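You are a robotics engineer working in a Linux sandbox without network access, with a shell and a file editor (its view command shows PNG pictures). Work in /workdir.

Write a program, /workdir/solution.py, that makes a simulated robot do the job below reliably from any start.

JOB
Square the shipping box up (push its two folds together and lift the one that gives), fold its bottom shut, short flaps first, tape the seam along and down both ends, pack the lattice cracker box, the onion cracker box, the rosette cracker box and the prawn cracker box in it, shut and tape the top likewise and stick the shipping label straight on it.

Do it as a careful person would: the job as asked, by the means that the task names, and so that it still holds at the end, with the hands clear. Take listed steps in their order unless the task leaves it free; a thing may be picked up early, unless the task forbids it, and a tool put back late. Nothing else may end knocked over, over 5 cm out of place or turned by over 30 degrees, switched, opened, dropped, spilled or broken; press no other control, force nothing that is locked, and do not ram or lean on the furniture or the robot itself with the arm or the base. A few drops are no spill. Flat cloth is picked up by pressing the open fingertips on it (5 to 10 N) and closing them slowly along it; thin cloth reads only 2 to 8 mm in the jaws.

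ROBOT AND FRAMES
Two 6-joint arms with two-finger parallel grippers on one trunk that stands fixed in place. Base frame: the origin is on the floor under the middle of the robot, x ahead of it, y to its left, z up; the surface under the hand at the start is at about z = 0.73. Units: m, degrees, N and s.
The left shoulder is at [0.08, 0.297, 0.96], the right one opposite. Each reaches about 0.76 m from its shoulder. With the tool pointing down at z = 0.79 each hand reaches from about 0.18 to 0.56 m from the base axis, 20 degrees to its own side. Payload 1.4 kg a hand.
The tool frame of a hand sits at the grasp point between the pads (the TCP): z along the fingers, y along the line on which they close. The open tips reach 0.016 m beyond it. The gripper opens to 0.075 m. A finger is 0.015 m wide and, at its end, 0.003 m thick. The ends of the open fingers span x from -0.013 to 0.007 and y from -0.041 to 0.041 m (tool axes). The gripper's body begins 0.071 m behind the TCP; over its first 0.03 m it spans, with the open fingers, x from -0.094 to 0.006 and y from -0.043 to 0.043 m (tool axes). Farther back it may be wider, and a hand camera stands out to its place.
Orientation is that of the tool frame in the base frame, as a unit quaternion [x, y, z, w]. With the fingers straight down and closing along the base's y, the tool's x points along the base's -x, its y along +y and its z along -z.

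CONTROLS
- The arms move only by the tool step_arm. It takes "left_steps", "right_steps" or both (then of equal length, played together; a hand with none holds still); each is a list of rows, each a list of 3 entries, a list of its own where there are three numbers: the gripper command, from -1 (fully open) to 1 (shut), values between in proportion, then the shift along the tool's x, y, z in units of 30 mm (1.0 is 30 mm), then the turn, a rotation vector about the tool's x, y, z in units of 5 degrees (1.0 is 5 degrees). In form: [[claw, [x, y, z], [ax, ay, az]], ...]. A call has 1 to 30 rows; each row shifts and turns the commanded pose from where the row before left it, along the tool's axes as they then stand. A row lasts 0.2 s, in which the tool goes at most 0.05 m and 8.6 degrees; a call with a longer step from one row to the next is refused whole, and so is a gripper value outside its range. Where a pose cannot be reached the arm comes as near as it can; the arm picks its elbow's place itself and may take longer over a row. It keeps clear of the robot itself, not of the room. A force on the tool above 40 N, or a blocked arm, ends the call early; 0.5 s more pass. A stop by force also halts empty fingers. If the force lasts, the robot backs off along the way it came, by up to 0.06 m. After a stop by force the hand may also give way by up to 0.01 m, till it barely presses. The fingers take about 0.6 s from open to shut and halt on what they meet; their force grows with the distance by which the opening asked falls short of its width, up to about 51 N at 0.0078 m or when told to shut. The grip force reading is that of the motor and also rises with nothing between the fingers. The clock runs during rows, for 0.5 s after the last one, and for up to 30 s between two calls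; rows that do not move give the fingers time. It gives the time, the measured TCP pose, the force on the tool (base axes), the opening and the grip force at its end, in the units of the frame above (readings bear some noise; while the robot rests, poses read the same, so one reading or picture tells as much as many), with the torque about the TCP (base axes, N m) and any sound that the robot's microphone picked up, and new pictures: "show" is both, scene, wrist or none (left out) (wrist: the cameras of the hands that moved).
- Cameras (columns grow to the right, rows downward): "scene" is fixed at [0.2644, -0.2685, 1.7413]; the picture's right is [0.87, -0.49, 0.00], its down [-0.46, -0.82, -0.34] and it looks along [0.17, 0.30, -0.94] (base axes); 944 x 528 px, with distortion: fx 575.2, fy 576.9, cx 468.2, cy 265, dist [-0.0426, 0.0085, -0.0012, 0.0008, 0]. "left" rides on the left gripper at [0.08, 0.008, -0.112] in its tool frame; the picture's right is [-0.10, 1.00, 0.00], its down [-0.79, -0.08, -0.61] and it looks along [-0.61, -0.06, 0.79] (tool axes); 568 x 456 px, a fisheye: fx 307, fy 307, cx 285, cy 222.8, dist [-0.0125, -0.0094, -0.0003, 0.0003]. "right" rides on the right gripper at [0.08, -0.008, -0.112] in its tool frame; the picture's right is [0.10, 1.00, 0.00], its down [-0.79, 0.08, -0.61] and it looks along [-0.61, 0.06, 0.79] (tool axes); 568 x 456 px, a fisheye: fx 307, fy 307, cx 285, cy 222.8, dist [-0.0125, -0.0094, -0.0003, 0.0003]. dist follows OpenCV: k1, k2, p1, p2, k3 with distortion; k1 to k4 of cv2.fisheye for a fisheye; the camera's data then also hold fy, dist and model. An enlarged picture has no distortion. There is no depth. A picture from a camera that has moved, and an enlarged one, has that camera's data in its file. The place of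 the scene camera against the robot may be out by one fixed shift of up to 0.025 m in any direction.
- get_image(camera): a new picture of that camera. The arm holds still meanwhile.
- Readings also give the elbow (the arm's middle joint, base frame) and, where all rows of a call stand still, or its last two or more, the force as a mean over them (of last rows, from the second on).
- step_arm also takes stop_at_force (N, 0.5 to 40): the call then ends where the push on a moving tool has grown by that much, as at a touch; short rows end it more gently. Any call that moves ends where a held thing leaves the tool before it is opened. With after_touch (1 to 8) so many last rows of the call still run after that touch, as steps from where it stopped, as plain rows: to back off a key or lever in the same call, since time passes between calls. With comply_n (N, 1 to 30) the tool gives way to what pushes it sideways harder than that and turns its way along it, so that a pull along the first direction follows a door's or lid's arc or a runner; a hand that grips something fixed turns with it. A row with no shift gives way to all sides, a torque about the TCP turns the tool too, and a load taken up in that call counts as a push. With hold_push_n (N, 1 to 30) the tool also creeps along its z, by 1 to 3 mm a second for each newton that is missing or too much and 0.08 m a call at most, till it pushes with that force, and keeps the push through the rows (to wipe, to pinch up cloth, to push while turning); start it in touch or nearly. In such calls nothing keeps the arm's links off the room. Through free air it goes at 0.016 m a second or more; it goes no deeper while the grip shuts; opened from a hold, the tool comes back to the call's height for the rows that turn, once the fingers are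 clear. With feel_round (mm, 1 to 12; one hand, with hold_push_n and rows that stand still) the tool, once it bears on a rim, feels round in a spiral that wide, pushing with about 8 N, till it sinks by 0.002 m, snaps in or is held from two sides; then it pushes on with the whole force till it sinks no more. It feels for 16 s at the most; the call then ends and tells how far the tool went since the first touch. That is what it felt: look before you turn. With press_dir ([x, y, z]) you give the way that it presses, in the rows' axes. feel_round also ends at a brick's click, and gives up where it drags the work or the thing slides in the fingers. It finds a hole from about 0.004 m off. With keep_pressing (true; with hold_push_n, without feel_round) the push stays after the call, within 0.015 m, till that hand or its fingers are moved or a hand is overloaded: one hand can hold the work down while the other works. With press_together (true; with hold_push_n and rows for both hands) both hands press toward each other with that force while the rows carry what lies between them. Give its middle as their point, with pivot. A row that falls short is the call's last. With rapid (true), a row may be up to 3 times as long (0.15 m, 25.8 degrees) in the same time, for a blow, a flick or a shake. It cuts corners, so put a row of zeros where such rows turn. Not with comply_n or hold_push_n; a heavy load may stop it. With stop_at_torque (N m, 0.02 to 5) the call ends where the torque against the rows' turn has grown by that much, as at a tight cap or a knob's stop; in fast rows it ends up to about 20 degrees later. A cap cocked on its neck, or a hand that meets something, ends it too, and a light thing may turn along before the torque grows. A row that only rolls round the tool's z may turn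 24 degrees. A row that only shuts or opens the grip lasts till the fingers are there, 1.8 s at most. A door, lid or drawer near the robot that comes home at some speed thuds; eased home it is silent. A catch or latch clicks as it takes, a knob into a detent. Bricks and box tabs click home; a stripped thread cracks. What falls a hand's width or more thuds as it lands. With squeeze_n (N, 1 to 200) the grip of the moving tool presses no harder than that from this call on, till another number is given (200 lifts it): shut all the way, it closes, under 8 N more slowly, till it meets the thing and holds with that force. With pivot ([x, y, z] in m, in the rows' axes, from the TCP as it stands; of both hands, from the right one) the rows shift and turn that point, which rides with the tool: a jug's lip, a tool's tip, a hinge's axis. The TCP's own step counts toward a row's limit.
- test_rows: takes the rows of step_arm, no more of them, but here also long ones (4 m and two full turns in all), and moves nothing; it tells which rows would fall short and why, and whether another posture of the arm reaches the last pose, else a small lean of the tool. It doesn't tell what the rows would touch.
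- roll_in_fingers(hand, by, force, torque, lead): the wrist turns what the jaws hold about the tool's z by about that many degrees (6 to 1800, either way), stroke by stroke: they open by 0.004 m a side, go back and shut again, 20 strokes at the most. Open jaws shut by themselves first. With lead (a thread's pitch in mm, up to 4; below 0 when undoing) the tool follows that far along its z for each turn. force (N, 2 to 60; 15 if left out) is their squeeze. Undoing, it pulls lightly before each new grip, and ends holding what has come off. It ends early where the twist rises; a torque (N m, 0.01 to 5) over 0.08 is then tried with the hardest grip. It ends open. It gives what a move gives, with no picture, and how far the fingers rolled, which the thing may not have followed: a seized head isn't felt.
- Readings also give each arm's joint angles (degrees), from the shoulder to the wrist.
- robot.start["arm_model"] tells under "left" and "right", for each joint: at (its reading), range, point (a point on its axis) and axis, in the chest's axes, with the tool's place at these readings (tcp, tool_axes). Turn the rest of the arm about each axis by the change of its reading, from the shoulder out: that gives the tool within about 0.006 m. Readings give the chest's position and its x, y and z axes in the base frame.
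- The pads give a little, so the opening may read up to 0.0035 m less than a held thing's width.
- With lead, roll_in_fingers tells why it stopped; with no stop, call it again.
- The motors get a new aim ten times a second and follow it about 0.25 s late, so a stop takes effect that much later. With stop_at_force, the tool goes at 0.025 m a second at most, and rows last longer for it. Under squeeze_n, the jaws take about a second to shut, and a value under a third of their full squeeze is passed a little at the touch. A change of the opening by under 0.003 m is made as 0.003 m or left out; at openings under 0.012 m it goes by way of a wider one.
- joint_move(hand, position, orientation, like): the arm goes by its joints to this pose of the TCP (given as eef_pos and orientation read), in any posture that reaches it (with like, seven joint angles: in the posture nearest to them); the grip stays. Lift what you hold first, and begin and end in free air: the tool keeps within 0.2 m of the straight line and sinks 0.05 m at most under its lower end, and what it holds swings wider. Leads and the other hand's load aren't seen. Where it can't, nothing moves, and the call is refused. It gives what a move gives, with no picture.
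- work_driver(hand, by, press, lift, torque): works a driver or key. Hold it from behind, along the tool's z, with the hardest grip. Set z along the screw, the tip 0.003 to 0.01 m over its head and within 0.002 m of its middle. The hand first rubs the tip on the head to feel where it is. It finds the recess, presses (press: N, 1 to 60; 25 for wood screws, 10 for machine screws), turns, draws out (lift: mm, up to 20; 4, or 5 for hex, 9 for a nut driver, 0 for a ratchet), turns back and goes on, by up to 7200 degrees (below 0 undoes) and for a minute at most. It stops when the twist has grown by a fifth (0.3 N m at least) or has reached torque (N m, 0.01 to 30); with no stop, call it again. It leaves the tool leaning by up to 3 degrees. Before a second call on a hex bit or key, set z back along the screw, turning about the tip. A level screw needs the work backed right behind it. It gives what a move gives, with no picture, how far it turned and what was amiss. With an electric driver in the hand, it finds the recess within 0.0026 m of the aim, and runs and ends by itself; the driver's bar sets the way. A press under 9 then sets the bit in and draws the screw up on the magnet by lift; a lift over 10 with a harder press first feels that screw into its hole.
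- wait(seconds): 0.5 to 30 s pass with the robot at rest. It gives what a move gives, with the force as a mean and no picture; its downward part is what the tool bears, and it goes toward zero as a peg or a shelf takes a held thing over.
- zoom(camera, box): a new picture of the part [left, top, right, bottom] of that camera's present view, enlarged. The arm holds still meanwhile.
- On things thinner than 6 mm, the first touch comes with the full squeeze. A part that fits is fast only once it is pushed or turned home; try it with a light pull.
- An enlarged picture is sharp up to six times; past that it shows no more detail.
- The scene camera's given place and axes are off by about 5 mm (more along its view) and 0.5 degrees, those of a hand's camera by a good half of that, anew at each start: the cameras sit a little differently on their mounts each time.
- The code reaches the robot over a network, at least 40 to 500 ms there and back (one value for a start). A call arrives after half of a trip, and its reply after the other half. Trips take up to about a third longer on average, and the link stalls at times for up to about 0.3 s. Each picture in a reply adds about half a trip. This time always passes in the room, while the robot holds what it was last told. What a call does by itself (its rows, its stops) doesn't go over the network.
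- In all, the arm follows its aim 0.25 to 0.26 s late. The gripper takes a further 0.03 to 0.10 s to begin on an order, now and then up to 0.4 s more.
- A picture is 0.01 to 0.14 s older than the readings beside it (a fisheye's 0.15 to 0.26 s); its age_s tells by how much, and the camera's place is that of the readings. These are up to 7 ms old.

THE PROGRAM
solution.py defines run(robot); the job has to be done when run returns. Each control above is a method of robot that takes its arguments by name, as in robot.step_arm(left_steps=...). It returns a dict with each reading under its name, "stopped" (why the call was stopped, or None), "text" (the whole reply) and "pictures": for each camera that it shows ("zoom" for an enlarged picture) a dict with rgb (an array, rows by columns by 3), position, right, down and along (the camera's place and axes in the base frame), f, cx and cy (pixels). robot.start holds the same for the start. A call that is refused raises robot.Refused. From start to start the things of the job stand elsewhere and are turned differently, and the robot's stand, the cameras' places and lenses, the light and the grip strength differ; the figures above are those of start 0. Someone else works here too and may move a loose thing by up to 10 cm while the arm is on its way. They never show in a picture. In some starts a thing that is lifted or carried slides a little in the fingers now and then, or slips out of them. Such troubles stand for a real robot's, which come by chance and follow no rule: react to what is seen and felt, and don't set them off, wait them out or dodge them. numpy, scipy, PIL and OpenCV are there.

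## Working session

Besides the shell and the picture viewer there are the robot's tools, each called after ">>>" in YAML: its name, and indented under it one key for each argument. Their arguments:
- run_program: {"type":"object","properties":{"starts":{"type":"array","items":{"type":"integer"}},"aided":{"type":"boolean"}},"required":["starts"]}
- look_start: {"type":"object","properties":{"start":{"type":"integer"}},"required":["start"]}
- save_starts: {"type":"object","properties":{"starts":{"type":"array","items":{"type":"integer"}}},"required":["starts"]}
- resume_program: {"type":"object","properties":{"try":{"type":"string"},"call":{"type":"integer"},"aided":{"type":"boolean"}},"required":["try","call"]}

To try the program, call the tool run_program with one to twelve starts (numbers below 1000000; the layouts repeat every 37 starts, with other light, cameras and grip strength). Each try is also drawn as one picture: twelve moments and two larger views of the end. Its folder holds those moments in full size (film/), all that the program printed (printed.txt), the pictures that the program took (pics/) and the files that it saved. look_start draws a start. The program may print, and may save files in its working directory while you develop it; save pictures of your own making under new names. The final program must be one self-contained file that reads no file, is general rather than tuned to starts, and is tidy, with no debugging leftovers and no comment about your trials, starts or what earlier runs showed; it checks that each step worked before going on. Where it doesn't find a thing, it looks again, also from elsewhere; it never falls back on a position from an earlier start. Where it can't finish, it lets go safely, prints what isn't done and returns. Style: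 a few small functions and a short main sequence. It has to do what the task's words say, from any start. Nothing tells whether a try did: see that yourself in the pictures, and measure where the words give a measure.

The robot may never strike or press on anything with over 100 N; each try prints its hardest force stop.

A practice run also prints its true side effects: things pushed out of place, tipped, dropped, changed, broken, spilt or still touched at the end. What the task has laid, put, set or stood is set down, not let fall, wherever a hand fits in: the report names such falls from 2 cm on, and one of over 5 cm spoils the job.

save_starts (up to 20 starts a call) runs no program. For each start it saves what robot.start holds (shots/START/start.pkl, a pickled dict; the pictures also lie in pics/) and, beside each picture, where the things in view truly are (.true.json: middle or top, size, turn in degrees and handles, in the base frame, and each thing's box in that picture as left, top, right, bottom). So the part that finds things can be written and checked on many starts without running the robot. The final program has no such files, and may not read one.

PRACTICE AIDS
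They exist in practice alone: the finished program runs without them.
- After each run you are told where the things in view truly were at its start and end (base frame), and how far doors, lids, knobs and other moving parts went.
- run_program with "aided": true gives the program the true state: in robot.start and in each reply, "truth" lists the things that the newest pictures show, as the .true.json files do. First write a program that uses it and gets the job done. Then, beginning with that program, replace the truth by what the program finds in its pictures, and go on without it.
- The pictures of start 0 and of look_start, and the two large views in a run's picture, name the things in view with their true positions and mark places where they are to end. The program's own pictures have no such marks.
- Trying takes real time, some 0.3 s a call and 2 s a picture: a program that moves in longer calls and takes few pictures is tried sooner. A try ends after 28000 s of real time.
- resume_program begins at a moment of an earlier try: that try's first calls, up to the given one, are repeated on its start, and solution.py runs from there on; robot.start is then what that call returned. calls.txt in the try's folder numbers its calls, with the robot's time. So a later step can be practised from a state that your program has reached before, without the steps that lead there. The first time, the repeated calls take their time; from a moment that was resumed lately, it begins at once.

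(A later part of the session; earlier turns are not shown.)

```bash
cd /workdir; cat src/c_vision.py src/d_scene.py
```

```text
# ---------------------------------------------------------------- seeing
# A model is an array of faces, each (middle, half side, half side), and the colour that each face has.

def ramp(v, zero, one):
    return np.clip((v - zero) / (one - zero), 0, 1)


COLOURS = dict(  # of a = ln(red / green), b = ln(green / blue) and v = ln(brightness), each less the table's
    card=lambda a, b, v: ramp(a + 0.5 * b, 0.1, 0.2) * ramp(b, -0.02, 0.06),
    table=lambda a, b, v: ramp(abs(a), 0.12, 0.08) * ramp(b - a, -0.035, -0.01) * ramp(b, 0.25, 0.15) * ramp(v, -0.9, -0.6),
    beyond=lambda a, b, v: 1 - COLOURS["table"](a, b, v),
    paper=lambda a, b, v: ramp(b - a, -0.04, -0.07) * ramp(abs(a + 0.035), 0.085, 0.05) * ramp(v, -0.8, -0.6),
    label=lambda a, b, v: COLOURS["paper"](a, b, v) * ramp(v, -0.55, -0.35),
    feeder=lambda a, b, v: np.maximum(COLOURS["dark"](a, b, v), COLOURS["paper"](a, b, 0) * ramp(v, -0.35, -0.55)),
    band=lambda a, b, v: ramp(b - a, -0.03, -0.07) * ramp(abs(a - 0.11), 0.24, 0.17) * ramp(abs(b), 0.16, 0.09) * ramp(v, -1, -0.7),
    lattice=lambda a, b, v: ramp(a, 0.28, 0.42) * ramp(b - 0.3 * a, 0, 0.1),
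    onion=lambda a, b, v: ramp(b - a, 0.15, 0.35) * ramp(a, -0.04, -0.14),
    rosette=lambda a, b, v: ramp(a - b, 0.25, 0.45) * ramp(b + 0.25 * a, 0, -0.07),
    prawn=lambda a, b, v: ramp(-a - b, 0.32, 0.52) * ramp(b, -0.1, -0.25),
    red=lambda a, b, v: ramp(a - np.maximum(1.5 * b, -2 * b), 0.2, 0.4),
    roll=lambda a, b, v: ramp(a + b, 0.35, 0.55) * ramp(b - 0.5 * a, 0, 0.1),
    dark=lambda a, b, v: ramp(v, -0.7, -1) * ramp(np.hypot(a, b), 0.3, 0.22))


def camera_pose(picture):
    u, _, v = np.linalg.svd(np.array([picture["right"], picture["down"], picture["along"]]).T)
    return pose(picture["position"], u @ v)


class View:
    """A picture, its camera's pose, how uncertain that is, and which pixels the robot leaves free."""

    def __init__(self, picture, T, spread, tone=0.):
        self.picture, self.T, self.spread = picture, T, np.repeat(spread, 3)
        logs = np.log(cv2.GaussianBlur(picture["rgb"].astype(np.float32), (0, 0), 1.1) + 4)
        self.tones = np.stack([logs[..., 0] - logs[..., 1], logs[..., 1] - logs[..., 2], logs.mean(-1)], -1) - np.float32(tone)
        self.size = np.array(logs.shape[1::-1])
        self.free = np.ones(logs.shape[:2], np.float32)

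    def pixels(self, P):
        """Where points, given in the camera's frame, show in the picture."""
        p = self.picture
        k = p.get("dist", np.zeros(5))
        if p.get("model") == "fisheye":
            r = length(P[:, :2]) + 1e-12
            t = np.minimum(np.arctan2(r, P[:, 2]), 1.5)
            xy = P[:, :2] * (t * np.polyval(np.r_[k[::-1], 1], t * t) / r)[:, None]
        else:
            xy = np.clip(P[:, :2] / np.maximum(P[:, 2:], 1e-3), -1.6, 1.6)
            r = (xy * xy).sum(1, keepdims=True)
            xy = xy * (1 + k[0] * r + k[1] * r * r + 2 * xy @ [[k[3]], [k[2]]]) + r * [k[3], k[2]]
        return xy * [p["f"], p.get("fy", p["f"])] + [p["cx"], p["cy"]]

    def hide(self, points):
        P = place(inverse(self.T), points)
        P = P[P[:, 2] > 0.1 * length(P)]
        if len(P) > 2:
            cv2.fillConvexPoly(self.free, cv2.convexHull(self.pixels(P).astype(np.int32)), 0)

    def without(self, blocks):
        """A copy in which these blocks count as hidden."""
        view = copy.copy(self)
        view.free = self.free.copy()
        for T, half in blocks:
            view.hide(place(T, grid(*[np.linspace(-1, 1, 4)] * 3) * half))
        return view

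    def covered(self, blocks, colour, point):
        """The area, as far off as the point, on which blocks cover this colour, less that on which they cover others."""
        inside = (self.free - self.without(blocks).free) * self.usable([colour])
        return (inside * (2 * self.colour(colour) - 1)).sum() * (length(point - self.T[:3, 3]) / self.picture["f"]) ** 2

    def shows(self, P):
        """The share of the points that fall on free pixels."""
        uv = self.pixels(place(inverse(self.T), P))
        u, v = uv[((uv > 0) & (uv < self.size)).all(1)].astype(int).T
        return self.free[v, u].sum() / len(P)

    def hide_arm(self, arm, own):
        """Marks what an arm covers; of the camera's own arm, the gripper and the rim of the lens."""
        centres, radii = arm.spheres()
        parts = [range(18), (18, 19, 22, 23), (20, 21), (24, 25, 26), range(26, 31)] * (not own) + [range(31, len(radii))]
        ball = unit(grid(*[(-1, 1e-3, 1)] * 3))
        for part in map(list, parts):
            self.hide((centres[part, None] + (radii[part, None, None] + 0.012 * (not own)) * ball).reshape(-1, 3))
        if own:
            gap = arm.width / 2
            hulls = [[(x, side * y, z) for back, z, thick in ((-0.015, 0.018, 0.006), (-0.055, -0.025, 0.014), (-0.094, -0.07, 0.03))
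                      for x in (0.009, back) for y in (gap - 0.003, gap + thick)] for side in (1, -1)]
            for P in map(np.array, hulls + [grid((0.008, -0.094), (-0.05, 0.05), (-0.069, -0.11))]):
                self.hide(place(self.T @ inverse(arm.mount), ((2 * P[:, None] + P) / 3).reshape(-1, 3)))
            v, u = np.indices(self.free.shape)
            self.free *= np.hypot(u - self.picture["cx"], v - self.picture["cy"]) < 295

    def colour(self, name):
        return COLOURS[name](*np.moveaxis(self.tones, -1, 0)).astype(np.float32)

    def usable(self, colours):
        """Dark pixels count as hidden by the robot unless something dark is sought."""
        return self.free if "feeder" in colours else self.free * (1 - self.colour("dark"))

    def layers(self, colours):
        return [self.colour(name) for name in colours] + [self.tones[..., 2].copy(), self.usable(colours)]


def moved(T, faces):
    out = faces @ T[:3, :3].T
    out[:, 0] += T[:3, 3]
    return out


def first_hit(faces, rays):
    """For each ray from the origin, the face that it meets first, or -1."""
    k = np.linalg.inv(faces.transpose(0, 2, 1) + 1e-9 * EYE) @ rays.T
    inside = (np.abs(k[:, 1:]) < k[:, :1]).all(1)
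    return np.where(inside.any(0), np.where(inside, k[:, 0], 0).argmax(0), -1)


def border(faces, step):
    """Points round each face: its number, the weights of its three rows, and the row that runs along there."""
    rows = []
    for (k, face), i, side in itertools.product(enumerate(faces), (1, 2), (-1, 1)):
        n = int(np.clip(2 * length(face[i]) / step, 2, 24))
        along = np.c_[(np.arange(n) + 0.5) / n * 2 - 1, np.full(n, side)]
        rows.append(np.c_[np.full(n, k), np.ones(n), np.roll(along, i - 1, 1), np.full(n, i)])
    rows = np.vstack(rows)
    return rows[:, 0].astype(int), rows[:, 1:4], rows[:, 4].astype(int)


class Edges:
    """The borders of a model that one view shows, and how their pixels move with the model's parameters."""

    def __init__(self, view, shapes, step, colour, spacing):
        faces = shapes[0]
        k, weights, row = border(faces, spacing)
        P, along = np.einsum("ni,nij->nj", weights, faces[k]), unit(faces[k, row])
        inward = unit(np.cross(P, along))
        inward *= 0.0015 * np.sign(((faces[k, 0] - P) * inward).sum(1, keepdims=True))
        uv = view.pixels(P)
        seen = (first_hit(faces, P + inward) == k) & (P[:, 2] > 0.02) & ((uv > 2) & (uv < view.size - 3)).all(1)
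        k, weights, P, along, inward, uv = (v[seen] for v in (k, weights, P, along, inward, uv))
        behind = first_hit(faces, P - inward)
        self.view, self.uv, self.face, self.colour = view, uv, k, colour[k]
        self.outline = (behind < 0) | (colour[behind] != colour[k])
        normal = unit((view.pixels(P + 1e-3 * along) - uv)[:, ::-1] * [1, -1] + 1e-12)
        across = ((view.pixels(P + inward) - uv) * normal).sum(1)
        self.normal, self.scale = normal * np.sign(across)[:, None], np.abs(across) / 0.0015 + 1
        self.motion = np.stack([(view.pixels(np.einsum("ni,nij->nj", weights, s[k])) - uv) / step for s in shapes[1:]], -1)
        self.slope = np.einsum("ni,nip->np", self.normal, self.motion)

    def strength(self, uv, layers, gap):
        """How much the pixels uv look like these borders."""
        def sample(p):
            p = np.clip(p, 0, self.view.size - 1).astype(np.float32)
            values = np.array([cv2.remap(layer, p, None, cv2.INTER_LINEAR) for layer in layers])
            return np.take_along_axis(values, self.colour[None, None], 0)[0], values[-2], values[-1]

        (inside, light, free), (outside, shade, free_too) = sample(uv + gap * self.normal), sample(uv - gap * self.normal)
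        crease = 0.4 * inside * np.minimum(np.abs(light - shade) / 0.15, 1)
        return np.minimum(free, free_too) * np.where(self.outline, inside - outside, crease)


class Fit:
    """Fits shape(x), an array of faces, to views, starting at most reach off.

    Leaves x, the nudges of the cameras, the covariance of both, how many points of the outline were found,
    and their share of those that should have been.
    """

    def __init__(self, shape, colours, guess, spread, views, reach=0.02, spacing=0.012):
        self.shape, self.views, self.spacing, self.n = shape, views, spacing, len(guess)
        names = sorted(set(colours))
        self.colour = np.array([names.index(name) for name in colours])
        self.guess = np.r_[guess, np.zeros(6 * len(views))]
        self.spread = np.concatenate([spread] + [view.spread for view in views])
        self.state, self.information = np.zeros(len(self.guess)), np.eye(len(self.guess))
        self.layers = {view: view.layers(names) for view in views}
        while reach > 0.002:
            self.scatter(reach)
            reach *= 0.55
        for window in (0.005, 0.004, 0.003, 0.002):
            self.polish(window)
        values = self.guess + self.state * self.spread
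        self.x, self.nudges = values[:self.n], values[self.n:].reshape(-1, 6)
        self.covariance = np.linalg.inv(self.information) * np.outer(self.spread, self.spread)

    def edges(self):
        values = self.guess + self.spread * (self.state + 1e-3 * np.eye(len(self.state) + 1, len(self.state), -1))
        shapes = [self.shape(v[:self.n]) for v in values[:self.n + 1]]
        found = []
        for i, view in enumerate(self.views):
            own = self.n + 6 * i + np.arange(6)
            eyes = [inverse(nudged(view.T, values[j, own])) for j in np.r_[0, own + 1]]
            edge = Edges(view, [moved(eyes[0], s) for s in shapes] + [moved(eye, shapes[0]) for eye in eyes[1:]],
                         1e-3, self.colour, self.spacing)
            columns = np.eye(len(self.state))[np.r_[np.arange(self.n), own]]
            edge.motion, edge.slope = edge.motion @ columns, edge.slope @ columns
            found += [edge] * (len(edge.uv) > 3)
        return found

    def scatter(self, reach):
        """Tries random changes of about this size on blurred pictures and keeps the best."""
        edges = self.edges()
        if not edges:
            return
        slope = np.vstack([e.slope / e.scale[:, None] for e in edges])
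        stiffness, modes = np.linalg.eigh(slope.T @ slope / len(slope) * 4 / reach ** 2)
        modes = modes / np.sqrt(1 + np.abs(stiffness)) * (stiffness > 0.05)
        gaps = [max(1.2, 0.3 * reach * np.median(e.scale)) for e in edges]
        blurred = [[cv2.GaussianBlur(m, (0, 0), 0.7 * gap) for m in self.layers[e.view]] for e, gap in zip(edges, gaps)]
        best = np.zeros(len(self.state))
        for size in (1, 0.6, 0.35):
            tries = best + size * RANDOM.normal(size=(300, len(best))) @ modes.T * (np.arange(300) > 0)[:, None]
            score = sum(e.strength(e.uv + np.moveaxis(e.motion @ tries.T, -1, 0), layers, gap).sum(1)
                        for e, layers, gap in zip(edges, blurred, gaps))
            best = tries[np.argsort(0.004 * len(slope) * ((self.state + tries) ** 2).sum(1) - score)[:8]].mean(0)
        self.state += best

    def polish(self, window):
        """Pulls each border point to the strongest edge beside it, by weighted least squares."""
        self.information, pull = np.eye(len(self.state)), -self.state
        self.hits, self.sought = np.zeros((2, len(self.colour)))
        for e in self.edges():
            offsets = np.linspace(-1, 1, 25)[:, None] * np.maximum(window * e.scale, 2)
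            strength = e.strength(e.uv + offsets[..., None] * e.normal, self.layers[e.view], 1.5)
            peak = np.maximum(strength - 0.7 * strength.max(0), 0) + 1e-9
            offset, noise = (peak * offsets).sum(0) / peak.sum(0), 0.7 + 0.001 * e.scale
            weight = np.maximum(strength.max(0), 0) / (1 + (offset / noise / 1.5) ** 2) / noise ** 2 / 3
            self.information += e.slope.T @ (weight[:, None] * e.slope)
            pull = pull + e.slope.T @ (weight * offset)
            u, v = np.clip(e.uv + np.array([[[-3]], [[3]]]) * e.normal, 0, e.view.size - 1).astype(int).T
            counts = e.outline & (self.layers[e.view][-1][v, u].min(1) > 0.5)
            np.add.at(self.sought, e.face, counts)
            np.add.at(self.hits, e.face, counts & (strength.max(0) > 0.3))
        self.state += np.linalg.solve(self.information, pull)
        self.share = self.hits.sum() / (self.sought.sum() + 5)


def search(views, model, z, spots, penalty=0.4, samples=150):
    """Yields spots at which the model's colours, seen from above, match the views, the best first."""
    faces, colours = model
    area, eye, cell, corner = length(np.cross(faces[:, 1], faces[:, 2])), np.array([-0.1, 0.01, 2]), 0.004, np.array([-0.3, -1.2])
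    k = RANDOM.choice(len(faces), 3000, p=area / area.sum())
    P = np.einsum("ni,nij->nj", np.c_[np.ones(len(k)), RANDOM.uniform(-1, 1, (len(k), 2))], faces[k])
    top = np.flatnonzero(first_hit(moved(pose(-eye), faces), P - eye) == k)[:samples]
    groups, maps = [(colours[face], round(height / 0.03)) for face, height in zip(k[top], P[top, 2])], []
    cells = grid(np.arange(1.5, 400, 4), np.arange(1.5, 500, 4), [0]) * cell + [*corner, z]
    for group in sorted(set(groups)):
        Q, match = P[top][[g == group for g in groups]], 0
        for view in views:
            uv = view.pixels(place(inverse(view.T), cells + Q[:, 2].mean() * Z)).astype(np.float32).reshape(100, 125, 2)
            evidence = ((1 + penalty) * view.colour(group[0]) - penalty) * view.usable(colours)
            match = match + cv2.remap(evidence, cv2.resize(uv, (500, 400)), None, cv2.INTER_LINEAR)
        maps.append((Q[:, :2], cv2.GaussianBlur(np.clip(match, -penalty, 1), (0, 0), 1.0)))

    def score(spots):
        total = 0
        for Q, match in maps:
            ij = np.round((spin(2, spots[:, 2])[:, :2, :2] @ Q.T + (spots[:, :2] - corner)[..., None]) / cell).astype(int)
            total = total + match[np.clip(ij[:, 0], 0, 399), np.clip(ij[:, 1], 0, 499)].sum(1)
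        return total

    scores = score(spots)
    while scores.max() > -samples:
        spot = spots[scores.argmax()]
        scores[(length(spots[:, :2] - spot[:2]) < 0.05) & (abs(wrapped(spots[:, 2] - spot[2])) < 40)] = -samples
< truncated lines 267-330 >
...E + half[2], (0, 0, 0), half)
                 for half in ((0.0425, 0.027, 0.019), (0.0425, 0.019, 0.027), (0.019, 0.027, 0.0425))] for name in CRACKERS}
# ---------------------------------------------------------------- what is where

class Scene:
    """The cameras' calibration and the frames of the things on the table."""

    def __init__(self, rig):
        self.rig, self.at, self.home, self.tone, self.box = rig, {}, {}, {}, None
        self.form, self.aside = dict(THINGS), {}
        self.eye, self.eye_spread = camera_pose(rig.robot.start["pictures"]["scene"]), (0.5, 0.012)

    def blocks(self, *but):
        """The room that the things and the two walls beside the table take; until they are known, all but the nearest room."""
        if not self.at:
            return [(pose(R=spin(2, heading)) @ pose((distance + 0.1, 0, 1)), np.array([0.1, 1.5, 1]))
                    for heading, distance in ((-45, 0.62), (0, 0.62), (45, 0.6), (90, 0.45))] + [(pose((0.5, 0, TABLE)), np.array([1, 1, 0.085]))]
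        blocks = [(T @ pose(self.form[name][2]), np.array(self.form[name][3]))
                  for name, T in self.at.items() if name not in but + ("table",)]
        walls = [((0, 0.72, 0.5), (1.5, 0.1, 1)), ((0.48, 0, 0.5), (0.1, 1.5, 1))] * ("walls" not in but)
        blocks += self.box.blocks() if self.box and "box" not in but else []
        return blocks + [(self.at["table"] @ pose(p), np.array(half)) for p, half in walls]

    def room(self, frames, outline, but=(), overhang=0.03):
        """Scores frames of a thing by how far its outline is from other things, the trunk and the table's edge."""
        P = place(frames, outline) * [1, 1, 0] + 0.75 * Z
        gap = overhang - block_gap(P, 0, (self.at["table"], TABLE_TOP))
        for block in self.blocks(*but) + [(raised(TRUNK[0], -0.07), TRUNK[1])]:
            gap = np.minimum(gap, block_gap(P, 0, block))
        return 500 * gap.min(-1)

    def views(self, target):
        """Pictures from the scene camera and from each hand whose camera faces the target."""
        arms = [arm for arm in self.rig.arms if unit(place(inverse(arm.pose @ arm.mount), target))[2] > 0.6]
        return [self.view(arm) for arm in [None] + arms]

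    def transit(self, arm, goal, width=None, but=(), **options):
        self.rig.transit(arm, goal, self.blocks(*but), width, **options)

    def view(self, arm=None, spread=(0.6, 0.0025)):
        """A new picture from a hand's camera or, with no arm, from the scene camera."""
        name = arm.name if arm else "scene"
        picture = self.rig.robot.get_image(camera=name)["pictures"][name]
        view = View(picture, arm.pose @ arm.mount if arm else self.eye, spread if arm else self.eye_spread, self.tone.get(name, 0.))
        for each in self.rig.arms:
            view.hide_arm(each, each is arm)
        return view

    def balance(self, name, views):
        """Takes the tone of the bare table as a camera's zero."""
        tones = []
        for view in views:
            uv = view.pixels(place(inverse(view.T), grid(np.arange(0.36, 0.62, 0.005), np.arange(-0.5, 0.2, 0.005), [TABLE])))
            u, v = uv[((uv > 0) & (uv < view.size)).all(1)].astype(int).T
            tones += list(view.tones[v, u][view.free[v, u] > 0.5])
        tones = np.array([t for t in tones if t[1] - t[0] > 0.05])
        check(len(tones) > 100, "the %s camera does not show the table" % name)
        self.tone[name] = np.median(tones[tones[:, 2] > np.percentile(tones[:, 2], 90) - 0.3], 0)
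        for view in views:
            view.tones -= self.tone[name]

    def everywhere(self, name):
        """The spots on the table at which a thing may lie."""
        if name == "leaflet":
            spots = grid(np.arange(-0.05, 0.19, 0.015), np.arange(-0.3, 0.3, 0.015), range(-25, 26, 5))
        else:
            step, turn, most = dict(flat=(0.025, 10, 180), gun=(0.018, 9, 180), label=(0.014, 15, 75)).get(name, (0.014, 24, 180))
            spots = grid(np.arange(-0.38, 0.3, step), np.arange(-0.6, 0.6, step), range(-most, most, turn))
        return np.c_[place(self.at["table"], spots * [1, 1, 0])[:, :2], spots[:, 2] + heading_of(self.at["table"])]

    def candidates(self, name, form, views, spots):
        """Fits one form of a thing at the spots where it seems to be."""
        (faces, colours), z, middle, half = form
        others, fits = self.blocks(name, "walls"), []
        for spot in itertools.islice(search([view.without(others) for view in views], (faces, colours), z, spots), 4):
            T = level(spot, z) @ pose(middle)
            seeing = [view.without([(B, size) for B, size in others if length((B - view.T)[:3, 3]) < length((T - view.T)[:3, 3])])
                      for view in views]
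            seeing.sort(key=lambda view: -view.shows(place(T, grid(*[(-1, 0, 1)] * 3) * half)) / (0.6 + length((T - view.T)[:3, 3])))
            fit = Fit(lambda x: moved(level(x, z), faces), colours, spot, (0.02, 0.02, 15), seeing[:5], max(0.012, max(half) / 6), 0.008)
            fits.append((fit.share * (fit.covariance[2, 2] < 2.5 ** 2), fit.x, form))
            if len(fits) > (name in CRACKERS) and max(share for share, _, _ in fits) > 0.7:
                break
        return fits

    def find(self, name, views, spots=None):
        """Looks for a thing at the spots, or all over the table, and notes its frame if it shows well enough.

        A thing that has been in a hand may lie on another of its faces.
        """
        forms = [THINGS[name]] + FALLEN.get(name, []) * (name in self.aside)
        fits = [fit for form in forms for fit in self.candidates(name, form, views, self.everywhere(name) if spots is None else spots)]
        share, spot, form = max(fits, key=lambda fit: fit[0] + 0.04 * (fit[2] is self.form[name]))
        if share < 0.5:
            return False
        self.at[name], self.form[name] = level(spot, form[1]), form
        if name == "flat" and self.slit_shade(views, 1) > self.slit_shade(views, -1):
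            self.at[name] = level(spot + [0, 0, 180], form[1])
        return True

    def recheck(self, name):
        """Looks at a thing again before it is touched, and returns how far it is from where it was."""
        before = self.at[name]
        views = self.views(before[:3, 3])
        near = grid(*[np.linspace(-1, 1, 5)] * 3) * [0.015, 0.015, 8] + spot_of(before)
        around = grid(*[np.arange(-0.13, 0.13, 0.013)] * 2, range(-180, 180, 12)) + spot_of(before)
        self.find(name, views, near) or self.find(name, views, around) or self.seek(name)
        return apart(self.at[name], before)

    def slit_shade(self, views, side):
        """How dark it is where the flat box's upper flaps would part; that is nearer to the fold that stays down."""
        shade = 0
        for view in views:
            lines = grid(np.arange(0.018, 0.043, 0.002) * side, np.r_[-0.12:-0.06:0.01, 0.07:0.13:0.01], [0.002])
            u, v = np.clip(view.pixels(place(inverse(view.T) @ self.at["flat"], lines)), 0, view.size - 1).astype(int).T
            light, seen = view.tones[v, u, 2].reshape(13, -1), (view.free[v, u] > 0.5).reshape(13, -1).all(0)
            shade += ((light.max(0) - light.min(0)) * seen).sum()
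        return shade

    def whole(self, names):
        """A model of the named things as they stand."""
        return model(*[(moved(self.at[n], faces[None]), colour) for n in names for faces, colour in zip(*THINGS[n][0])])

    def refine(self, views):
        """Fits all known things to the views at once; the first view is the scene camera's, which is corrected too."""
        names = list(self.at)
        fit = Fit(lambda x: np.vstack([moved(level(spot, THINGS[n][1]), THINGS[n][0][0]) for n, spot in zip(names, x.reshape(-1, 3))]),
                  self.whole(names)[1], np.concatenate([spot_of(self.at[n]) for n in names]), (0.02, 0.02, 5) * len(names), views, 0)
        self.at = {n: level(spot, THINGS[n][1]) for n, spot in zip(names, fit.x.reshape(-1, 3))}
        self.eye = views[0].T = nudged(views[0].T, fit.nudges[0])

    def postures(self, arm, count, targets, liked=()):
        """Unlike poses of a hand from which its camera shows the targets, and from some of them the liked points."""
        share = RANDOM.uniform(size=(6, 6000))
        R = down(arm.side * (45 - 135 * share[0]), 65 * share[1]) @ spin(2, 220 * share[2] - 110)
        T = pose(np.c_[0.15 + 0.4 * share[3], arm.side * (0.55 * share[4] - 0.1), 0.88 + 0.14 * share[5]], R)
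        rays = unit(place(inverse(T @ arm.mount), np.array([*targets, *liked])))
        seen = (rays[..., 2] > 0.72) & (rays[..., 1] < 0.2)
        T = T[(arm.margin(T) > 10) & seen[:, :len(targets)].all(1) & (seen.all(1) | (RANDOM.uniform(size=len(T)) < 0.03))]
        T = T[arm.clearance(T, self.blocks(), OPEN, self.rig.other(arm).spheres(), 0.8) > 0.04]
        check(len(T), "the %s hand has no room to look" % arm.name)
        q, chosen = arm.ik(T), [0]
        while len(chosen) < count:
            chosen.append(length(q[:, None] - q[chosen]).min(1).argmax())
        return T[sorted(set(chosen), key=lambda i: q[i, 5])]

    def calibrate(self, shots, names, rounds):
        """Finds the joints' offsets and the cameras' seats from hand pictures of these things, which it shifts to suit."""
        faces, colours = self.whole(names)
        spread = np.r_[([2] * 5 + [3] + [0.3] * 3 + [0.003] * 3) * 2, 0.03, 0.03, 3]
        z = np.r_[np.concatenate([np.r_[arm.offset, arm.seat] for arm in self.rig.arms]), 0, 0, 0] / spread

        def predicted(z, arm, q):
            own = (z * spread)[12 * (arm.side < 0):][:12]
            return inverse(level((z * spread)[24:], 0)) @ arm.fk(q + own[:6]) @ arm.camera @ nudged(pose(), own[6:])

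        for reach, start in rounds:
            sights = []
            for arm, q, view in shots:
                view.T, view.spread = predicted(z, arm, q), np.repeat(start, 3)
                fit = Fit(lambda x: faces, colours, [], [], [view], reach, 0.02)
                weight = np.linalg.cholesky(np.linalg.inv(fit.covariance + np.diag(np.repeat((0.35, 0.0015), 3) ** 2))).T
                sights += [(arm, q, nudged(view.T, fit.nudges[0]), weight)] * bool(fit.share > 0.55)
            z = least_squares(lambda z: np.concatenate([z] + [w @ difference(predicted(z, arm, q), T) for arm, q, T, w in sights]),
                              z, loss="soft_l1", f_scale=1.5, max_nfev=10).x
        world = level((z * spread)[24:], 0)
        self.eye, self.at = world @ self.eye, {name: world @ T for name, T in self.at.items()}
        for arm, q, view in shots:
            view.T, view.spread = world @ predicted(z, arm, q), np.repeat((0.6, 0.0025), 3)
        for arm, own in zip(self.rig.arms, (z * spread)[:24].reshape(2, 12)):
            check(sum(sight[0] is arm for sight in sights) > 1, "the %s camera does not show the things" % arm.name)
            change, arm.offset, arm.seat = own[:6] - arm.offset, own[:6], own[6:]
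            arm.q, arm.aim = arm.q + change, arm.fk(arm.ik(arm.aim) + change)

    def park(self, arm):
        """Folds an arm up out of the way."""
        self.transit(arm, arm.fk(np.array([5 if arm.side > 0 else -65, -35, 110, 65, 90, 0])))

    def watch(self, arm, T):
        """Takes a hand aside, to where its camera overlooks the work in frame T."""
        x, y, z, pitch = grid((0.31, 0.27, 0.35), (0.38, 0.33, 0.28), (0.98, 1.03), (42, 32)).T
        poses = pose(np.c_[x, T[1, 3] + y * arm.side, z], down(-arm.side * np.degrees(np.arctan2(y, T[0, 3] - x)), pitch))
        self.transit(arm, arm.easiest(pose(), poses, self.blocks())[0])

    def look_around(self):
        """Pictures from each hand in unlike postures, and one from the scene camera with the arms pieced out."""
        shots, overviews = [], []
        for arm in self.rig.arms:
            self.park(arm)
        for arm, far in zip(self.rig.arms, ((0.5, 0.2, TABLE), (0.3, -0.45, TABLE))):
            for i, T in enumerate(self.postures(arm, 7, [(0.43, -0.16, TABLE)], [far])):
                self.transit(arm, T)
                self.rig.grip(arm, OPEN, 1)
                shots.append((arm, arm.q, self.view(arm)))
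                overviews += [self.view()] if i % 2 == 0 else []
            self.balance(arm.name, [view for owner, _, view in shots if owner is arm])
            self.park(arm)
        overview = self.view()
        for view in overviews:
            overview.tones = np.where(overview.free[..., None] > 0, overview.tones, view.tones)
            overview.free = np.maximum(overview.free, view.free)
        self.balance("scene", [overview])
        return shots, overview

    def survey(self):
        """Finds everything, and calibrates the arms and cameras on the way."""
        shots, overview = self.look_around()
        views = [overview] + [view for _, _, view in shots]
        spots = grid(np.arange(0.3, 0.85, 0.02), np.arange(-0.55, 0.1, 0.02), range(-60, 20, 3))
        self.at["table"] = level(next(search(views, TABLE_RIM, TABLE, spots, 1, 400)), TABLE)
        self.at["flat"] = level(next(search(views, *THINGS["flat"][:2], self.everywhere("flat"), 1)), THINGS["flat"][1])
        self.calibrate(shots, ["flat"], ((0.05, (3, 0.015)), (0.02, (1.5, 0.007))))
        faces, colours = self.whole(["flat"])
        overview.T = nudged(overview.T, Fit(lambda x: faces, colours, [], [], [overview], 0.04).nudges[0])
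        spot = next(search(views, TABLE_RIM, TABLE, spots, 1, 400))
        self.at["table"] = level(Fit(lambda x: moved(level(x, TABLE), THINGS["table"][0][0]), ["table"], spot, (0.03, 0.03, 3), views, 0, 0.03).x, TABLE)
        missing = [name for name in list(THINGS)[1:] if not self.find(name, views)]
        self.refine(views)
        self.calibrate(shots, [name for name in self.at if name not in ("table", "leaflet")], ((0.008, (1, 0.005)),))
        overview.T = self.eye
        self.refine(views)
        self.eye_spread = (0.08, 0.001)
        for name in missing:
            self.find(name, views) or self.seek(name)
        self.home = dict(self.at)

    def seek(self, name, arm=None):
        """Looks for a thing again, from the scene camera and with the hands over one part of the table after another."""
        left, right = self.rig.arms
        parts = [(left, 0.4), (right, -0.4), (left, 0.1), (right, -0.1)]
        for arm, across in sorted(parts, key=lambda part: part[0] is not (arm or left)):
            if len(arm.held) == 0 and arm.jaws > 0.05:
                views = []
                for T in self.postures(arm, 2, [place(self.at["table"], (-0.2, across, 0))]):
                    self.rig.transit(arm, T, self.blocks(name))
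                    views.append(self.view(arm))
                self.park(arm)
                if self.find(name, views + [self.view()]):
                    return
        raise Trouble("the %s was not found" % name)
```

```bash
cd /workdir; sed -n 264,331p src/c_vision.py; cat src/e_poses.py src/e_things.py
```

```text
    while scores.max() > -samples:
        spot = spots[scores.argmax()]
        scores[(length(spots[:, :2] - spot[:2]) < 0.05) & (abs(wrapped(spots[:, 2] - spot[2])) < 40)] = -samples
        near = spot + grid(*[np.linspace(-1, 1, 7)] * 3) * [0.015, 0.015, 12]
        yield near[score(near).argmax()]


# ---------------------------------------------------------------- the things' shapes

def brick(half, centre=(0, 0, 0)):
    H = np.diag(half)
    return np.array([[s * H[i] + centre, H[i - 1], H[i - 2]] for i in range(3) for s in (1, -1)])


def sheet(x, y, half_x, half_y, z=0.):
    return np.array([[(x, y, z), half_x * X, half_y * Y]])


def disc(centre, radius):
    return np.array([[centre + 1e-8 * a * Z, radius * toward(a), 0.176 * radius * toward(a + 90)] for a in range(0, 180, 20)])


def model(*parts):
    return np.vstack([faces for faces, _ in parts]), [colour for faces, colour in parts for _ in faces]


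def carton(shear=90, upper=(0, 0, 0, 0), lower=(0, 0, 0, 0)):
    """The box's faces: for the left, right, near and far wall in turn, the wall, its upper and its lower flap."""
    across, faces = toward(shear), []
    walls = ((-0.111 * X, -across, 0.081, 0.047), (0.111 * X, across, 0.081, 0.047),
             (-0.081 * across, X, 0.111, 0.051), (0.081 * across, -X, 0.111, 0.051))
    for (middle, run, half, hinge), *angles in zip(walls, upper, lower):
        faces.append([middle, half * run, hinge * Z])
        for end, (along, inward, _) in zip((Z, -Z), toward(angles)):
            out = 0.04 * (along * end + inward * np.cross(Z, run))
            faces.append([middle + hinge * end + out, (half - 0.003) * run, out])
    return np.array(faces)


def cracker_model(colour):
    return model((np.delete(brick((0.0425, 0.027, 0.019)), 4, 0), colour), (sheet(0, -0.0065, 0.0425, 0.0205, 0.019), colour),
                 (sheet(0, 0.0205, 0.0425, 0.0065, 0.019), "band"))


def rim(x, y):
    return np.vstack([sheet(s * x, 0, 0.03, y) for s in (1, -1)] + [sheet(0, s * y, x, 0.03) for s in (1, -1)])


CRACKERS = ("lattice", "onion", "rosette", "prawn")
HUB, ROLLER = np.array([0.1245, 0.026, 0]), np.array([0.229, -0.034, 0])
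DRUM = np.array([[HUB + 0.051 * toward(a), 0.0137 * toward(a + 90), 0.025 * Z] for a in range(0, 360, 30)])
LEAF = 0.149 * spin(1, 27)[:, 2]
LYING = pose(R=spin(0, 90))
GUN_OUTLINE = np.vstack([grid((-0.06, 0, 0.06), [0], [0]), HUB + 0.055 * toward(np.arange(0, 360, 45)), ROLLER + [0.015, 0, 0]])
CRACKER_OUTLINE = grid((-0.043, 0, 0.043), (-0.027, 0.027), [0])
TABLE_TOP = np.array([0.362, 0.603, 1])
TABLE_RIM = model((rim(0.33, 0.57), "table"), (rim(0.39, 0.63), "beyond"))
THINGS = dict(  # model, height of its frame, and the middle and half sizes of the room that it takes
    table=(model((sheet(0, 0, 0.362, 0.603), "table")), TABLE, (0, 0, -0.02), (0.36, 0.6, 0.02)),
    leaflet=(model(([[LEAF, 0.21 * Y, LEAF]], "paper")), TABLE, (0.1, 0, 0.13), (0.105, 0.215, 0.14)),
    flat=(model((moved(LYING, carton(2)), "card")), 0.7365, (0, 0, 0), (0.192, 0.13, 0.006)),
    label=(model((sheet(0, 0, 0.057, 0.038), "label"), (brick((0.055, 0.06, 0.037), (0.03, 0, -0.038)), "feeder")),
           0.805, (0.015, 0, -0.037), (0.073, 0.061, 0.038)),
    gun=(model((brick((0.064, 0.01, 0.0135), 0.002 * Z), "red"), (disc(HUB + 0.026 * Z, 0.035), "red"),
               (disc(HUB + 0.025 * Z, 0.051), "roll"), (DRUM, "roll")), 0.759, (0.09, 0.012, 0), (0.156, 0.066, 0.03)),
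    **{name: (cracker_model(name), 0.749, (0, 0, 0), (0.0425, 0.027, 0.019)) for name in CRACKERS})
FALLEN = {name: [(model((brick(half), name)), TABLE + half[2], (0, 0, 0), half)
                 for half in ((0.0425, 0.027, 0.019), (0.0425, 0.019, 0.027), (0.019, 0.027, 0.0425))] for name in CRACKERS}

# ---------------------------------------------------------------- hand poses in the box's frame
# Side 1 is the left hand and the left end of the box, side -1 the right.

STANDING, UPRIGHT = 0.861, 0.786
LID = 0.055


def inward(side):
    return 90 - 90 * side


def flap_grip(side, wall, angle=0., along=0.065, pitch=40):
    """A grip on the near (-1) or far (1) upper flap, by the end on this side."""
    hinge = pose((0, 0.082 * wall, 0.051), spin(0, wall * angle))
    return hinge @ pose((-side * along, 0, 0.06), down(inward(side), pitch))


def end_grip(side, angle=0.):
    """A grip on the very end of the far flap, which leaves the box's top free."""
    return flap_grip(side, 1, angle, 0.092, 74)


def on_flap(heading, angle, reach, aside, lean, tilt=0.):
    """Fingertips on the outside of the upper flap that folds toward the heading."""
    hinge = (-0.11, 0, 0.047) if heading % 180 == 0 else (-0.082, 0, 0.051)
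    point = spin(2, heading) @ (hinge + spin(1, angle) @ [-0.002, 0, reach])
    return tip_at(point + aside, spin(0, tilt) @ down(heading, lean), np.interp(angle, (30, 90), (SLANTED_EDGE, STRAIGHT_EDGE)))


def on_short_flap(side, angle, aside=0.):
    """Two fingertips, which take a short flap down into the box."""
    stages = (0, 45, 80, 100, 140, 165)
    reach, y, lean, tilt = (np.interp(angle, stages, values) for values in (
        (0.062, 0.067, 0.063, 0.061, 0.058, 0.058), (aside, 0.6 * aside, 0, 0.004, 0.012, 0.012),
        (28, 36, 38, 38, 24, 10), (12, 12, 7, 7, 12, 12)))
    return on_flap(inward(side), angle, reach, y * Y, lean, tilt)


def holding_short_flap(angle):
    """The right hand's shut fingers, which keep to the near half of their flap."""
    reach, y, lean = (np.interp(angle, (0, 45, 60, 95), values) for values in (
        (0.062, 0.067, 0.065, 0.054), (0, 0, -0.009, -0.02), (30, 38, 40, 48)))
    return on_flap(180, angle, reach, y * Y, lean)


def on_near_flap(angle):
    reach, x, lean = (np.interp(angle, (0, 50, 85), values) for values in ((0.062, 0.065, 0.056), (0, 0, 0.04), (22, 38, 40)))
    return on_flap(90, angle, reach, x * X, lean)


def on_far_flap(angle, width):
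    """The left hand's far finger on the far flap; its other finger comes down on the near flap."""
    reach = np.interp(angle, (30, 90), (0.064, 0.06)) * toward(angle)
    return tip_at((-0.055, 0.082 - reach[1] - width / 2, 0.053 + reach[0]), down(0, 45), 0.003)


def on_right_wall(shear):
    return tip_at((0.112, -0.08, 0.022) + 0.125 * toward(shear), down(172, 60), SLANTED_EDGE)


def on_lid(z):
    """The left hand flat on the far flap, out of the tape gun's way."""
    return tip_at((-0.02, 0.058, LID + z), down(-55, 72), STRAIGHT_EDGE)


def rolling(x, z, tilt, y=0.):
    """The gun's frame with its roller at x, y and z over the lid, and the handle leading to the left by tilt."""
    R = spin(1, -tilt) @ np.array([[0, 1, 0], [0, 0, -1], [-1, 0, 0]])
    return pose(np.array([x, y, LID + z]) - R @ ROLLER, R)


def in_box(x, y, z, lean=0.):
    """The left hand with a cracker box whose middle is at x, y, z."""
    return pose((x, y, z), spin(0, lean)) @ CRACKER_GRIP


def clamps(side):
    """Shut fingers on a long wall: for each stage of turning the box over, poses to choose from.

    They stand nearly square to the wall, since slanted fingertips slide on card.
    """
    slant, roll = grid((30, 60, 90), range(-15, 106, 20)).T
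    R = spin(1, slant) @ down(-76 * side, 90)
    return np.array([tip_at((-0.012, 0.084 * side, z), R @ spin(2, side * (slant - roll + 68 - turn))) for z, turn in (
        (-0.04, 0), (0.01, 15), (0.028, 45), (0.028, 75), (0.028, 105), (0.015, 135), (-0.012, 135), (-0.037, 135))])


def at_fold(side, x):
    """In the flat box's frame: shut fingers on the table beside a fold, in two slants to choose from."""
    return tip_at((-side * x, -0.01, -0.0065), spin(0, (15, 28)) @ spin(1, -side * (16 + 2 * side)) @ down(90), STRAIGHT_EDGE)


def pressing(arm, P):
    """In the base frame: fingertips on points, leaning as their distance from the shoulder asks."""
    d = P - arm.axis
    pitch = np.interp(length(d[..., :2]), (0.3, 0.6, 0.7), (5, 35, 55))
    return tip_at(P, down(np.degrees(np.arctan2(d[..., 1], d[..., 0])), pitch), STRAIGHT_EDGE)


def flat_hand(pitch, roll):
    """Fingers that point along x and close vertically."""
    return down(0, pitch) @ spin(2, 90 * np.asarray(roll))


LIFTING_GRIP = flap_grip(1, 1, 0, 0.05, 45)
SCOOP = [shifted(pose((0, 0.082, 0.131), spin(0, -33)) @ pose((0, -0.082, -0.131)) @ LIFTING_GRIP, d)
         for d in ((0, 0.008, 0.032), (0, 0, 0), (0, 0.005, 0), (-0.03, 0.12, -0.03))]
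CRACKER_GRIP = pose((0.018, 0, 0.003), down(0, 43))
GUN_GRIP, TAPING_GRIP = pose((0.042, 0, -0.004), down(180, np.array([-7, -10])))


# ---------------------------------------------------------------- the tape gun and the cracker boxes

def from_above(places, z, ends, pitches):
    """Grips across a thing's y."""
    x, end, pitch = grid(places, ends, pitches).T
    return pose(np.c_[x, 0 * x, z + 0 * x], down(end, pitch))


LOOSE = ("gun",) + CRACKERS
HALF_TURN = pose(R=spin(2, 180))
HANDLE_GRIPS = np.vstack([from_above([0.025], -0.004, [0], range(10, 51, 10)), from_above([0.03], -0.004, [180], range(-30, 31, 10))])
CRACKER_GRIPS = from_above((-0.022, 0, 0.022), 0.003, (0, 180), range(-30, 61, 10))
PACKING_GRIPS = np.array([CRACKER_GRIP, HALF_TURN @ CRACKER_GRIP])
SLANTS = grid((0, -11, 11, -22, 22), (0, -6, 6), (0, -11, 11))


def holding(arm, name, grip):
    """Notes that the arm holds a thing by this grip."""
    T, arm.grip = inverse(grip), grip
    if name == "gun":
        arm.carry([[*place(T, HUB), 0.055], [*place(T, ROLLER), 0.022], [*place(T, -0.05 * X), 0.02]], 5, place(T, 0.11 * X), place(T, ROLLER))
    else:
        arm.carry([[*place(T, x * X), 0.03] for x in (-0.025, 0.025)], 0.5)
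    return arm


def hovering(T):
    return raised(backed(T, 0.035), 0.04)


def handling(scene, arm, name, T):
    """How easily the open hand gets to poses at a thing."""
    arm, blocks = copy.copy(arm), scene.blocks(name)
    arm.carry(None)
    return np.minimum(np.minimum(*(arm.ease(pose(), P, blocks, 0.07, TABLE - 0.014) for P in (T, hovering(T)))), 8)


def slanted(scene, arm, name, T, grips):
    """For each grip on a thing in frame T, the easiest slant of it, which the jaws straighten as they shut, and its score."""
    R = spin(2, SLANTS[:, 2]) @ spin(0, SLANTS[:, 0]) @ spin(1, SLANTS[:, 1])
    poses = pose(grips[:, None, :3, 3], R @ grips[:, None, :3, :3])
    score = handling(scene, arm, name, T @ poses) - np.abs(SLANTS) @ [1 / 6, 1 / 8, 1 / 4]
    return poses[np.arange(len(grips)), score.argmax(1)], score.max(1)


def readiness(scene, name):
    """The easiest of the grips by which a thing is used, and its score."""
    arm, grips = (scene.rig.right, GUN_GRIP[None]) if name == "gun" else (scene.rig.left, PACKING_GRIPS)
    score = slanted(scene, arm, name, scene.at[name], grips)[1] - 99 * (scene.form[name][1] > THINGS[name][1])
    return grips[score.argmax()], score.max()


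def take(scene, arm, name, grip):
    """Takes a thing up; returns whether it lay as expected and is in the hand."""
    rig, before, form = scene.rig, scene.at[name], scene.form[name]
    slant = slanted(scene, arm, name, before, grip[None])[0][0]
    scene.transit(arm, hovering(before @ slant), OPEN)
    scene.recheck(name)
    T = scene.at[name]
    T = T @ HALF_TURN if name in CRACKERS and T[:3, 0] @ before[:3, 0] < 0 else T
    if apart(T, before) > 0.025 or scene.form[name][1] != form[1]:
        return False
    rig.settle({arm: blend(T @ slant, hovering(T @ slant), 0.7)})
    rig.settle({arm: T @ slant}, tolerance=0.003)
    rig.grip(arm, 0, 4, squeeze_n=200 if name == "gun" else 25)
    if abs(arm.width - (0.022 if name == "gun" else 2 * form[3][1] - 0.001)) > 0.007:
        rig.grip(arm, OPEN)
        rig.go({arm: hovering(arm.pose)})
        scene.recheck(name)
        return False
    found = (inverse(T) @ arm.pose)[:3] * [[1], [0], [1]]
    holding(arm, name, pose(found[:, 3], frame(found[:, 2], found[:, 0])))
    scene.aside[name] = scene.at.pop(name)
    rig.go({arm: hovering(T @ slant)}, speed=0.015)
    return still_held(scene, arm, name)


def still_held(scene, arm, name):
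    """Whether a thing is still in the hand; if it has slipped out, it is looked for."""
    if arm.width > 0.012:
        return True
    arm.carry(None)
    scene.rig.grip(arm, OPEN, 1)
    scene.seek(name, arm)
    return False


def regard_gun(scene):
    """Finds by the right hand's camera how the gun sits in the fingers, in which it sags; returns whether it showed."""
    right, (faces, colours) = scene.rig.right, THINGS["gun"][0]
    pads = pose(right.grip[:3, 3])
    right.carry(None)

    def grip(x):
        return nudged(pads, x) @ inverse(pads) @ right.grip

    fit = Fit(lambda x: moved(right.pose @ inverse(grip(x)), faces), colours, np.zeros(6), (1, 6, 1, 0.005, 0.001, 0.002),
              [scene.view(right, (0.2, 0.001))], 0.015, 0.004)
    holding(right, "gun", grip(fit.x * (fit.share > 0.5)))
    return fit.share > 0.5


def put(scene, arm, name, T):
    """Sets the thing in the hand down in frame T."""
    if name == "gun" and arm.side < 0:
        regard_gun(scene)
    rig, goal = scene.rig, T @ slanted(scene, arm, name, T, arm.grip[None])[0][0]
    scene.transit(arm, hovering(goal), speed=0.025)
    rig.settle({arm: blend(goal, hovering(goal), 0.4)}, tries=1)
    if still_held(scene, arm, name):
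        rig.go({arm: (raised(goal, -0.004), -2 * Z)}, learn=0.5, touching=[arm], speed=0.006)
        arm.carry(None)
        rig.go({arm: raised(goal, -0.002)}, speed=0.006)
        rig.grip(arm, OPEN)
        rig.go({arm: hovering(arm.pose)}, speed=0.02)
        scene.at[name] = level(spot_of(T), T[2, 3])
        scene.recheck(name)


def free_frames(scene, name, z):
    """Frames in which a thing has room on its side of the table, scored by how far they are from the work and the edges."""
    if name == "gun":
        spots, outline = grid(np.arange(0, 0.6, 0.025), np.arange(-0.75, -0.35, 0.025), range(-70, 101, 10)), GUN_OUTLINE
    else:
        spots, outline = grid(np.arange(0.2, 0.7, 0.025), np.arange(0.05, 0.6, 0.025), range(0, 360, 30)), CRACKER_OUTLINE
    frames = level(spots, z)
    frames = frames[scene.room(frames, outline, (name,), -0.01) > 5]
    P = place(frames, outline)
    inside = -block_gap(P, 0, (scene.at["table"], TABLE_TOP)).max(1)
    return frames, 60 * np.minimum(length(P[..., :2] - [0.45, -0.1]).min(1), 0.36) + 40 * np.minimum(inside, 0.08)


def move(scene, name, frames, worth):
    """Moves a thing to the one of the frames that is worth most and can be reached."""
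    plans, family = [], HANDLE_GRIPS if name == "gun" else CRACKER_GRIPS
    for arm in scene.rig.arms:
        here = slanted(scene, arm, name, scene.at[name], family)[1]
        for k in np.argsort(-here)[:12]:
            if here[k] > max(here.max() - 4, -12):
                there = handling(scene, arm, name, frames @ family[k]) if len(frames) > 1 else slanted(scene, arm, name, frames, family[[k]])[1]
                score = 3 * np.minimum(np.minimum(there, here[k]), 5) + here[k] / 3 + worth
                plans.append((score.max(), arm, frames[score.argmax()], family[k]))
    check(plans, "the %s is out of reach" % name)
    _, arm, T, grip = max(plans, key=lambda plan: plan[0])
    if name in CRACKERS:
        scene.park(scene.rig.other(arm))
    if take(scene, arm, name, grip):
        put(scene, arm, name, T)
    if name in CRACKERS and arm.side < 0:
        scene.park(arm)


def clear_away(scene, name):
    """Moves a thing to where it is out of the way, and easy to take up for its use."""
    arm, grips = (scene.rig.right, GUN_GRIP[None]) if name == "gun" else (scene.rig.left, PACKING_GRIPS)
    frames, score = free_frames(scene, name, THINGS[name][1])
    check(len(frames), "there is no room for the %s" % name)
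    ready = handling(scene, arm, name, frames[:, None] @ grips).max(1)
    move(scene, name, frames, np.maximum(ready, ready / 5) + score)
```

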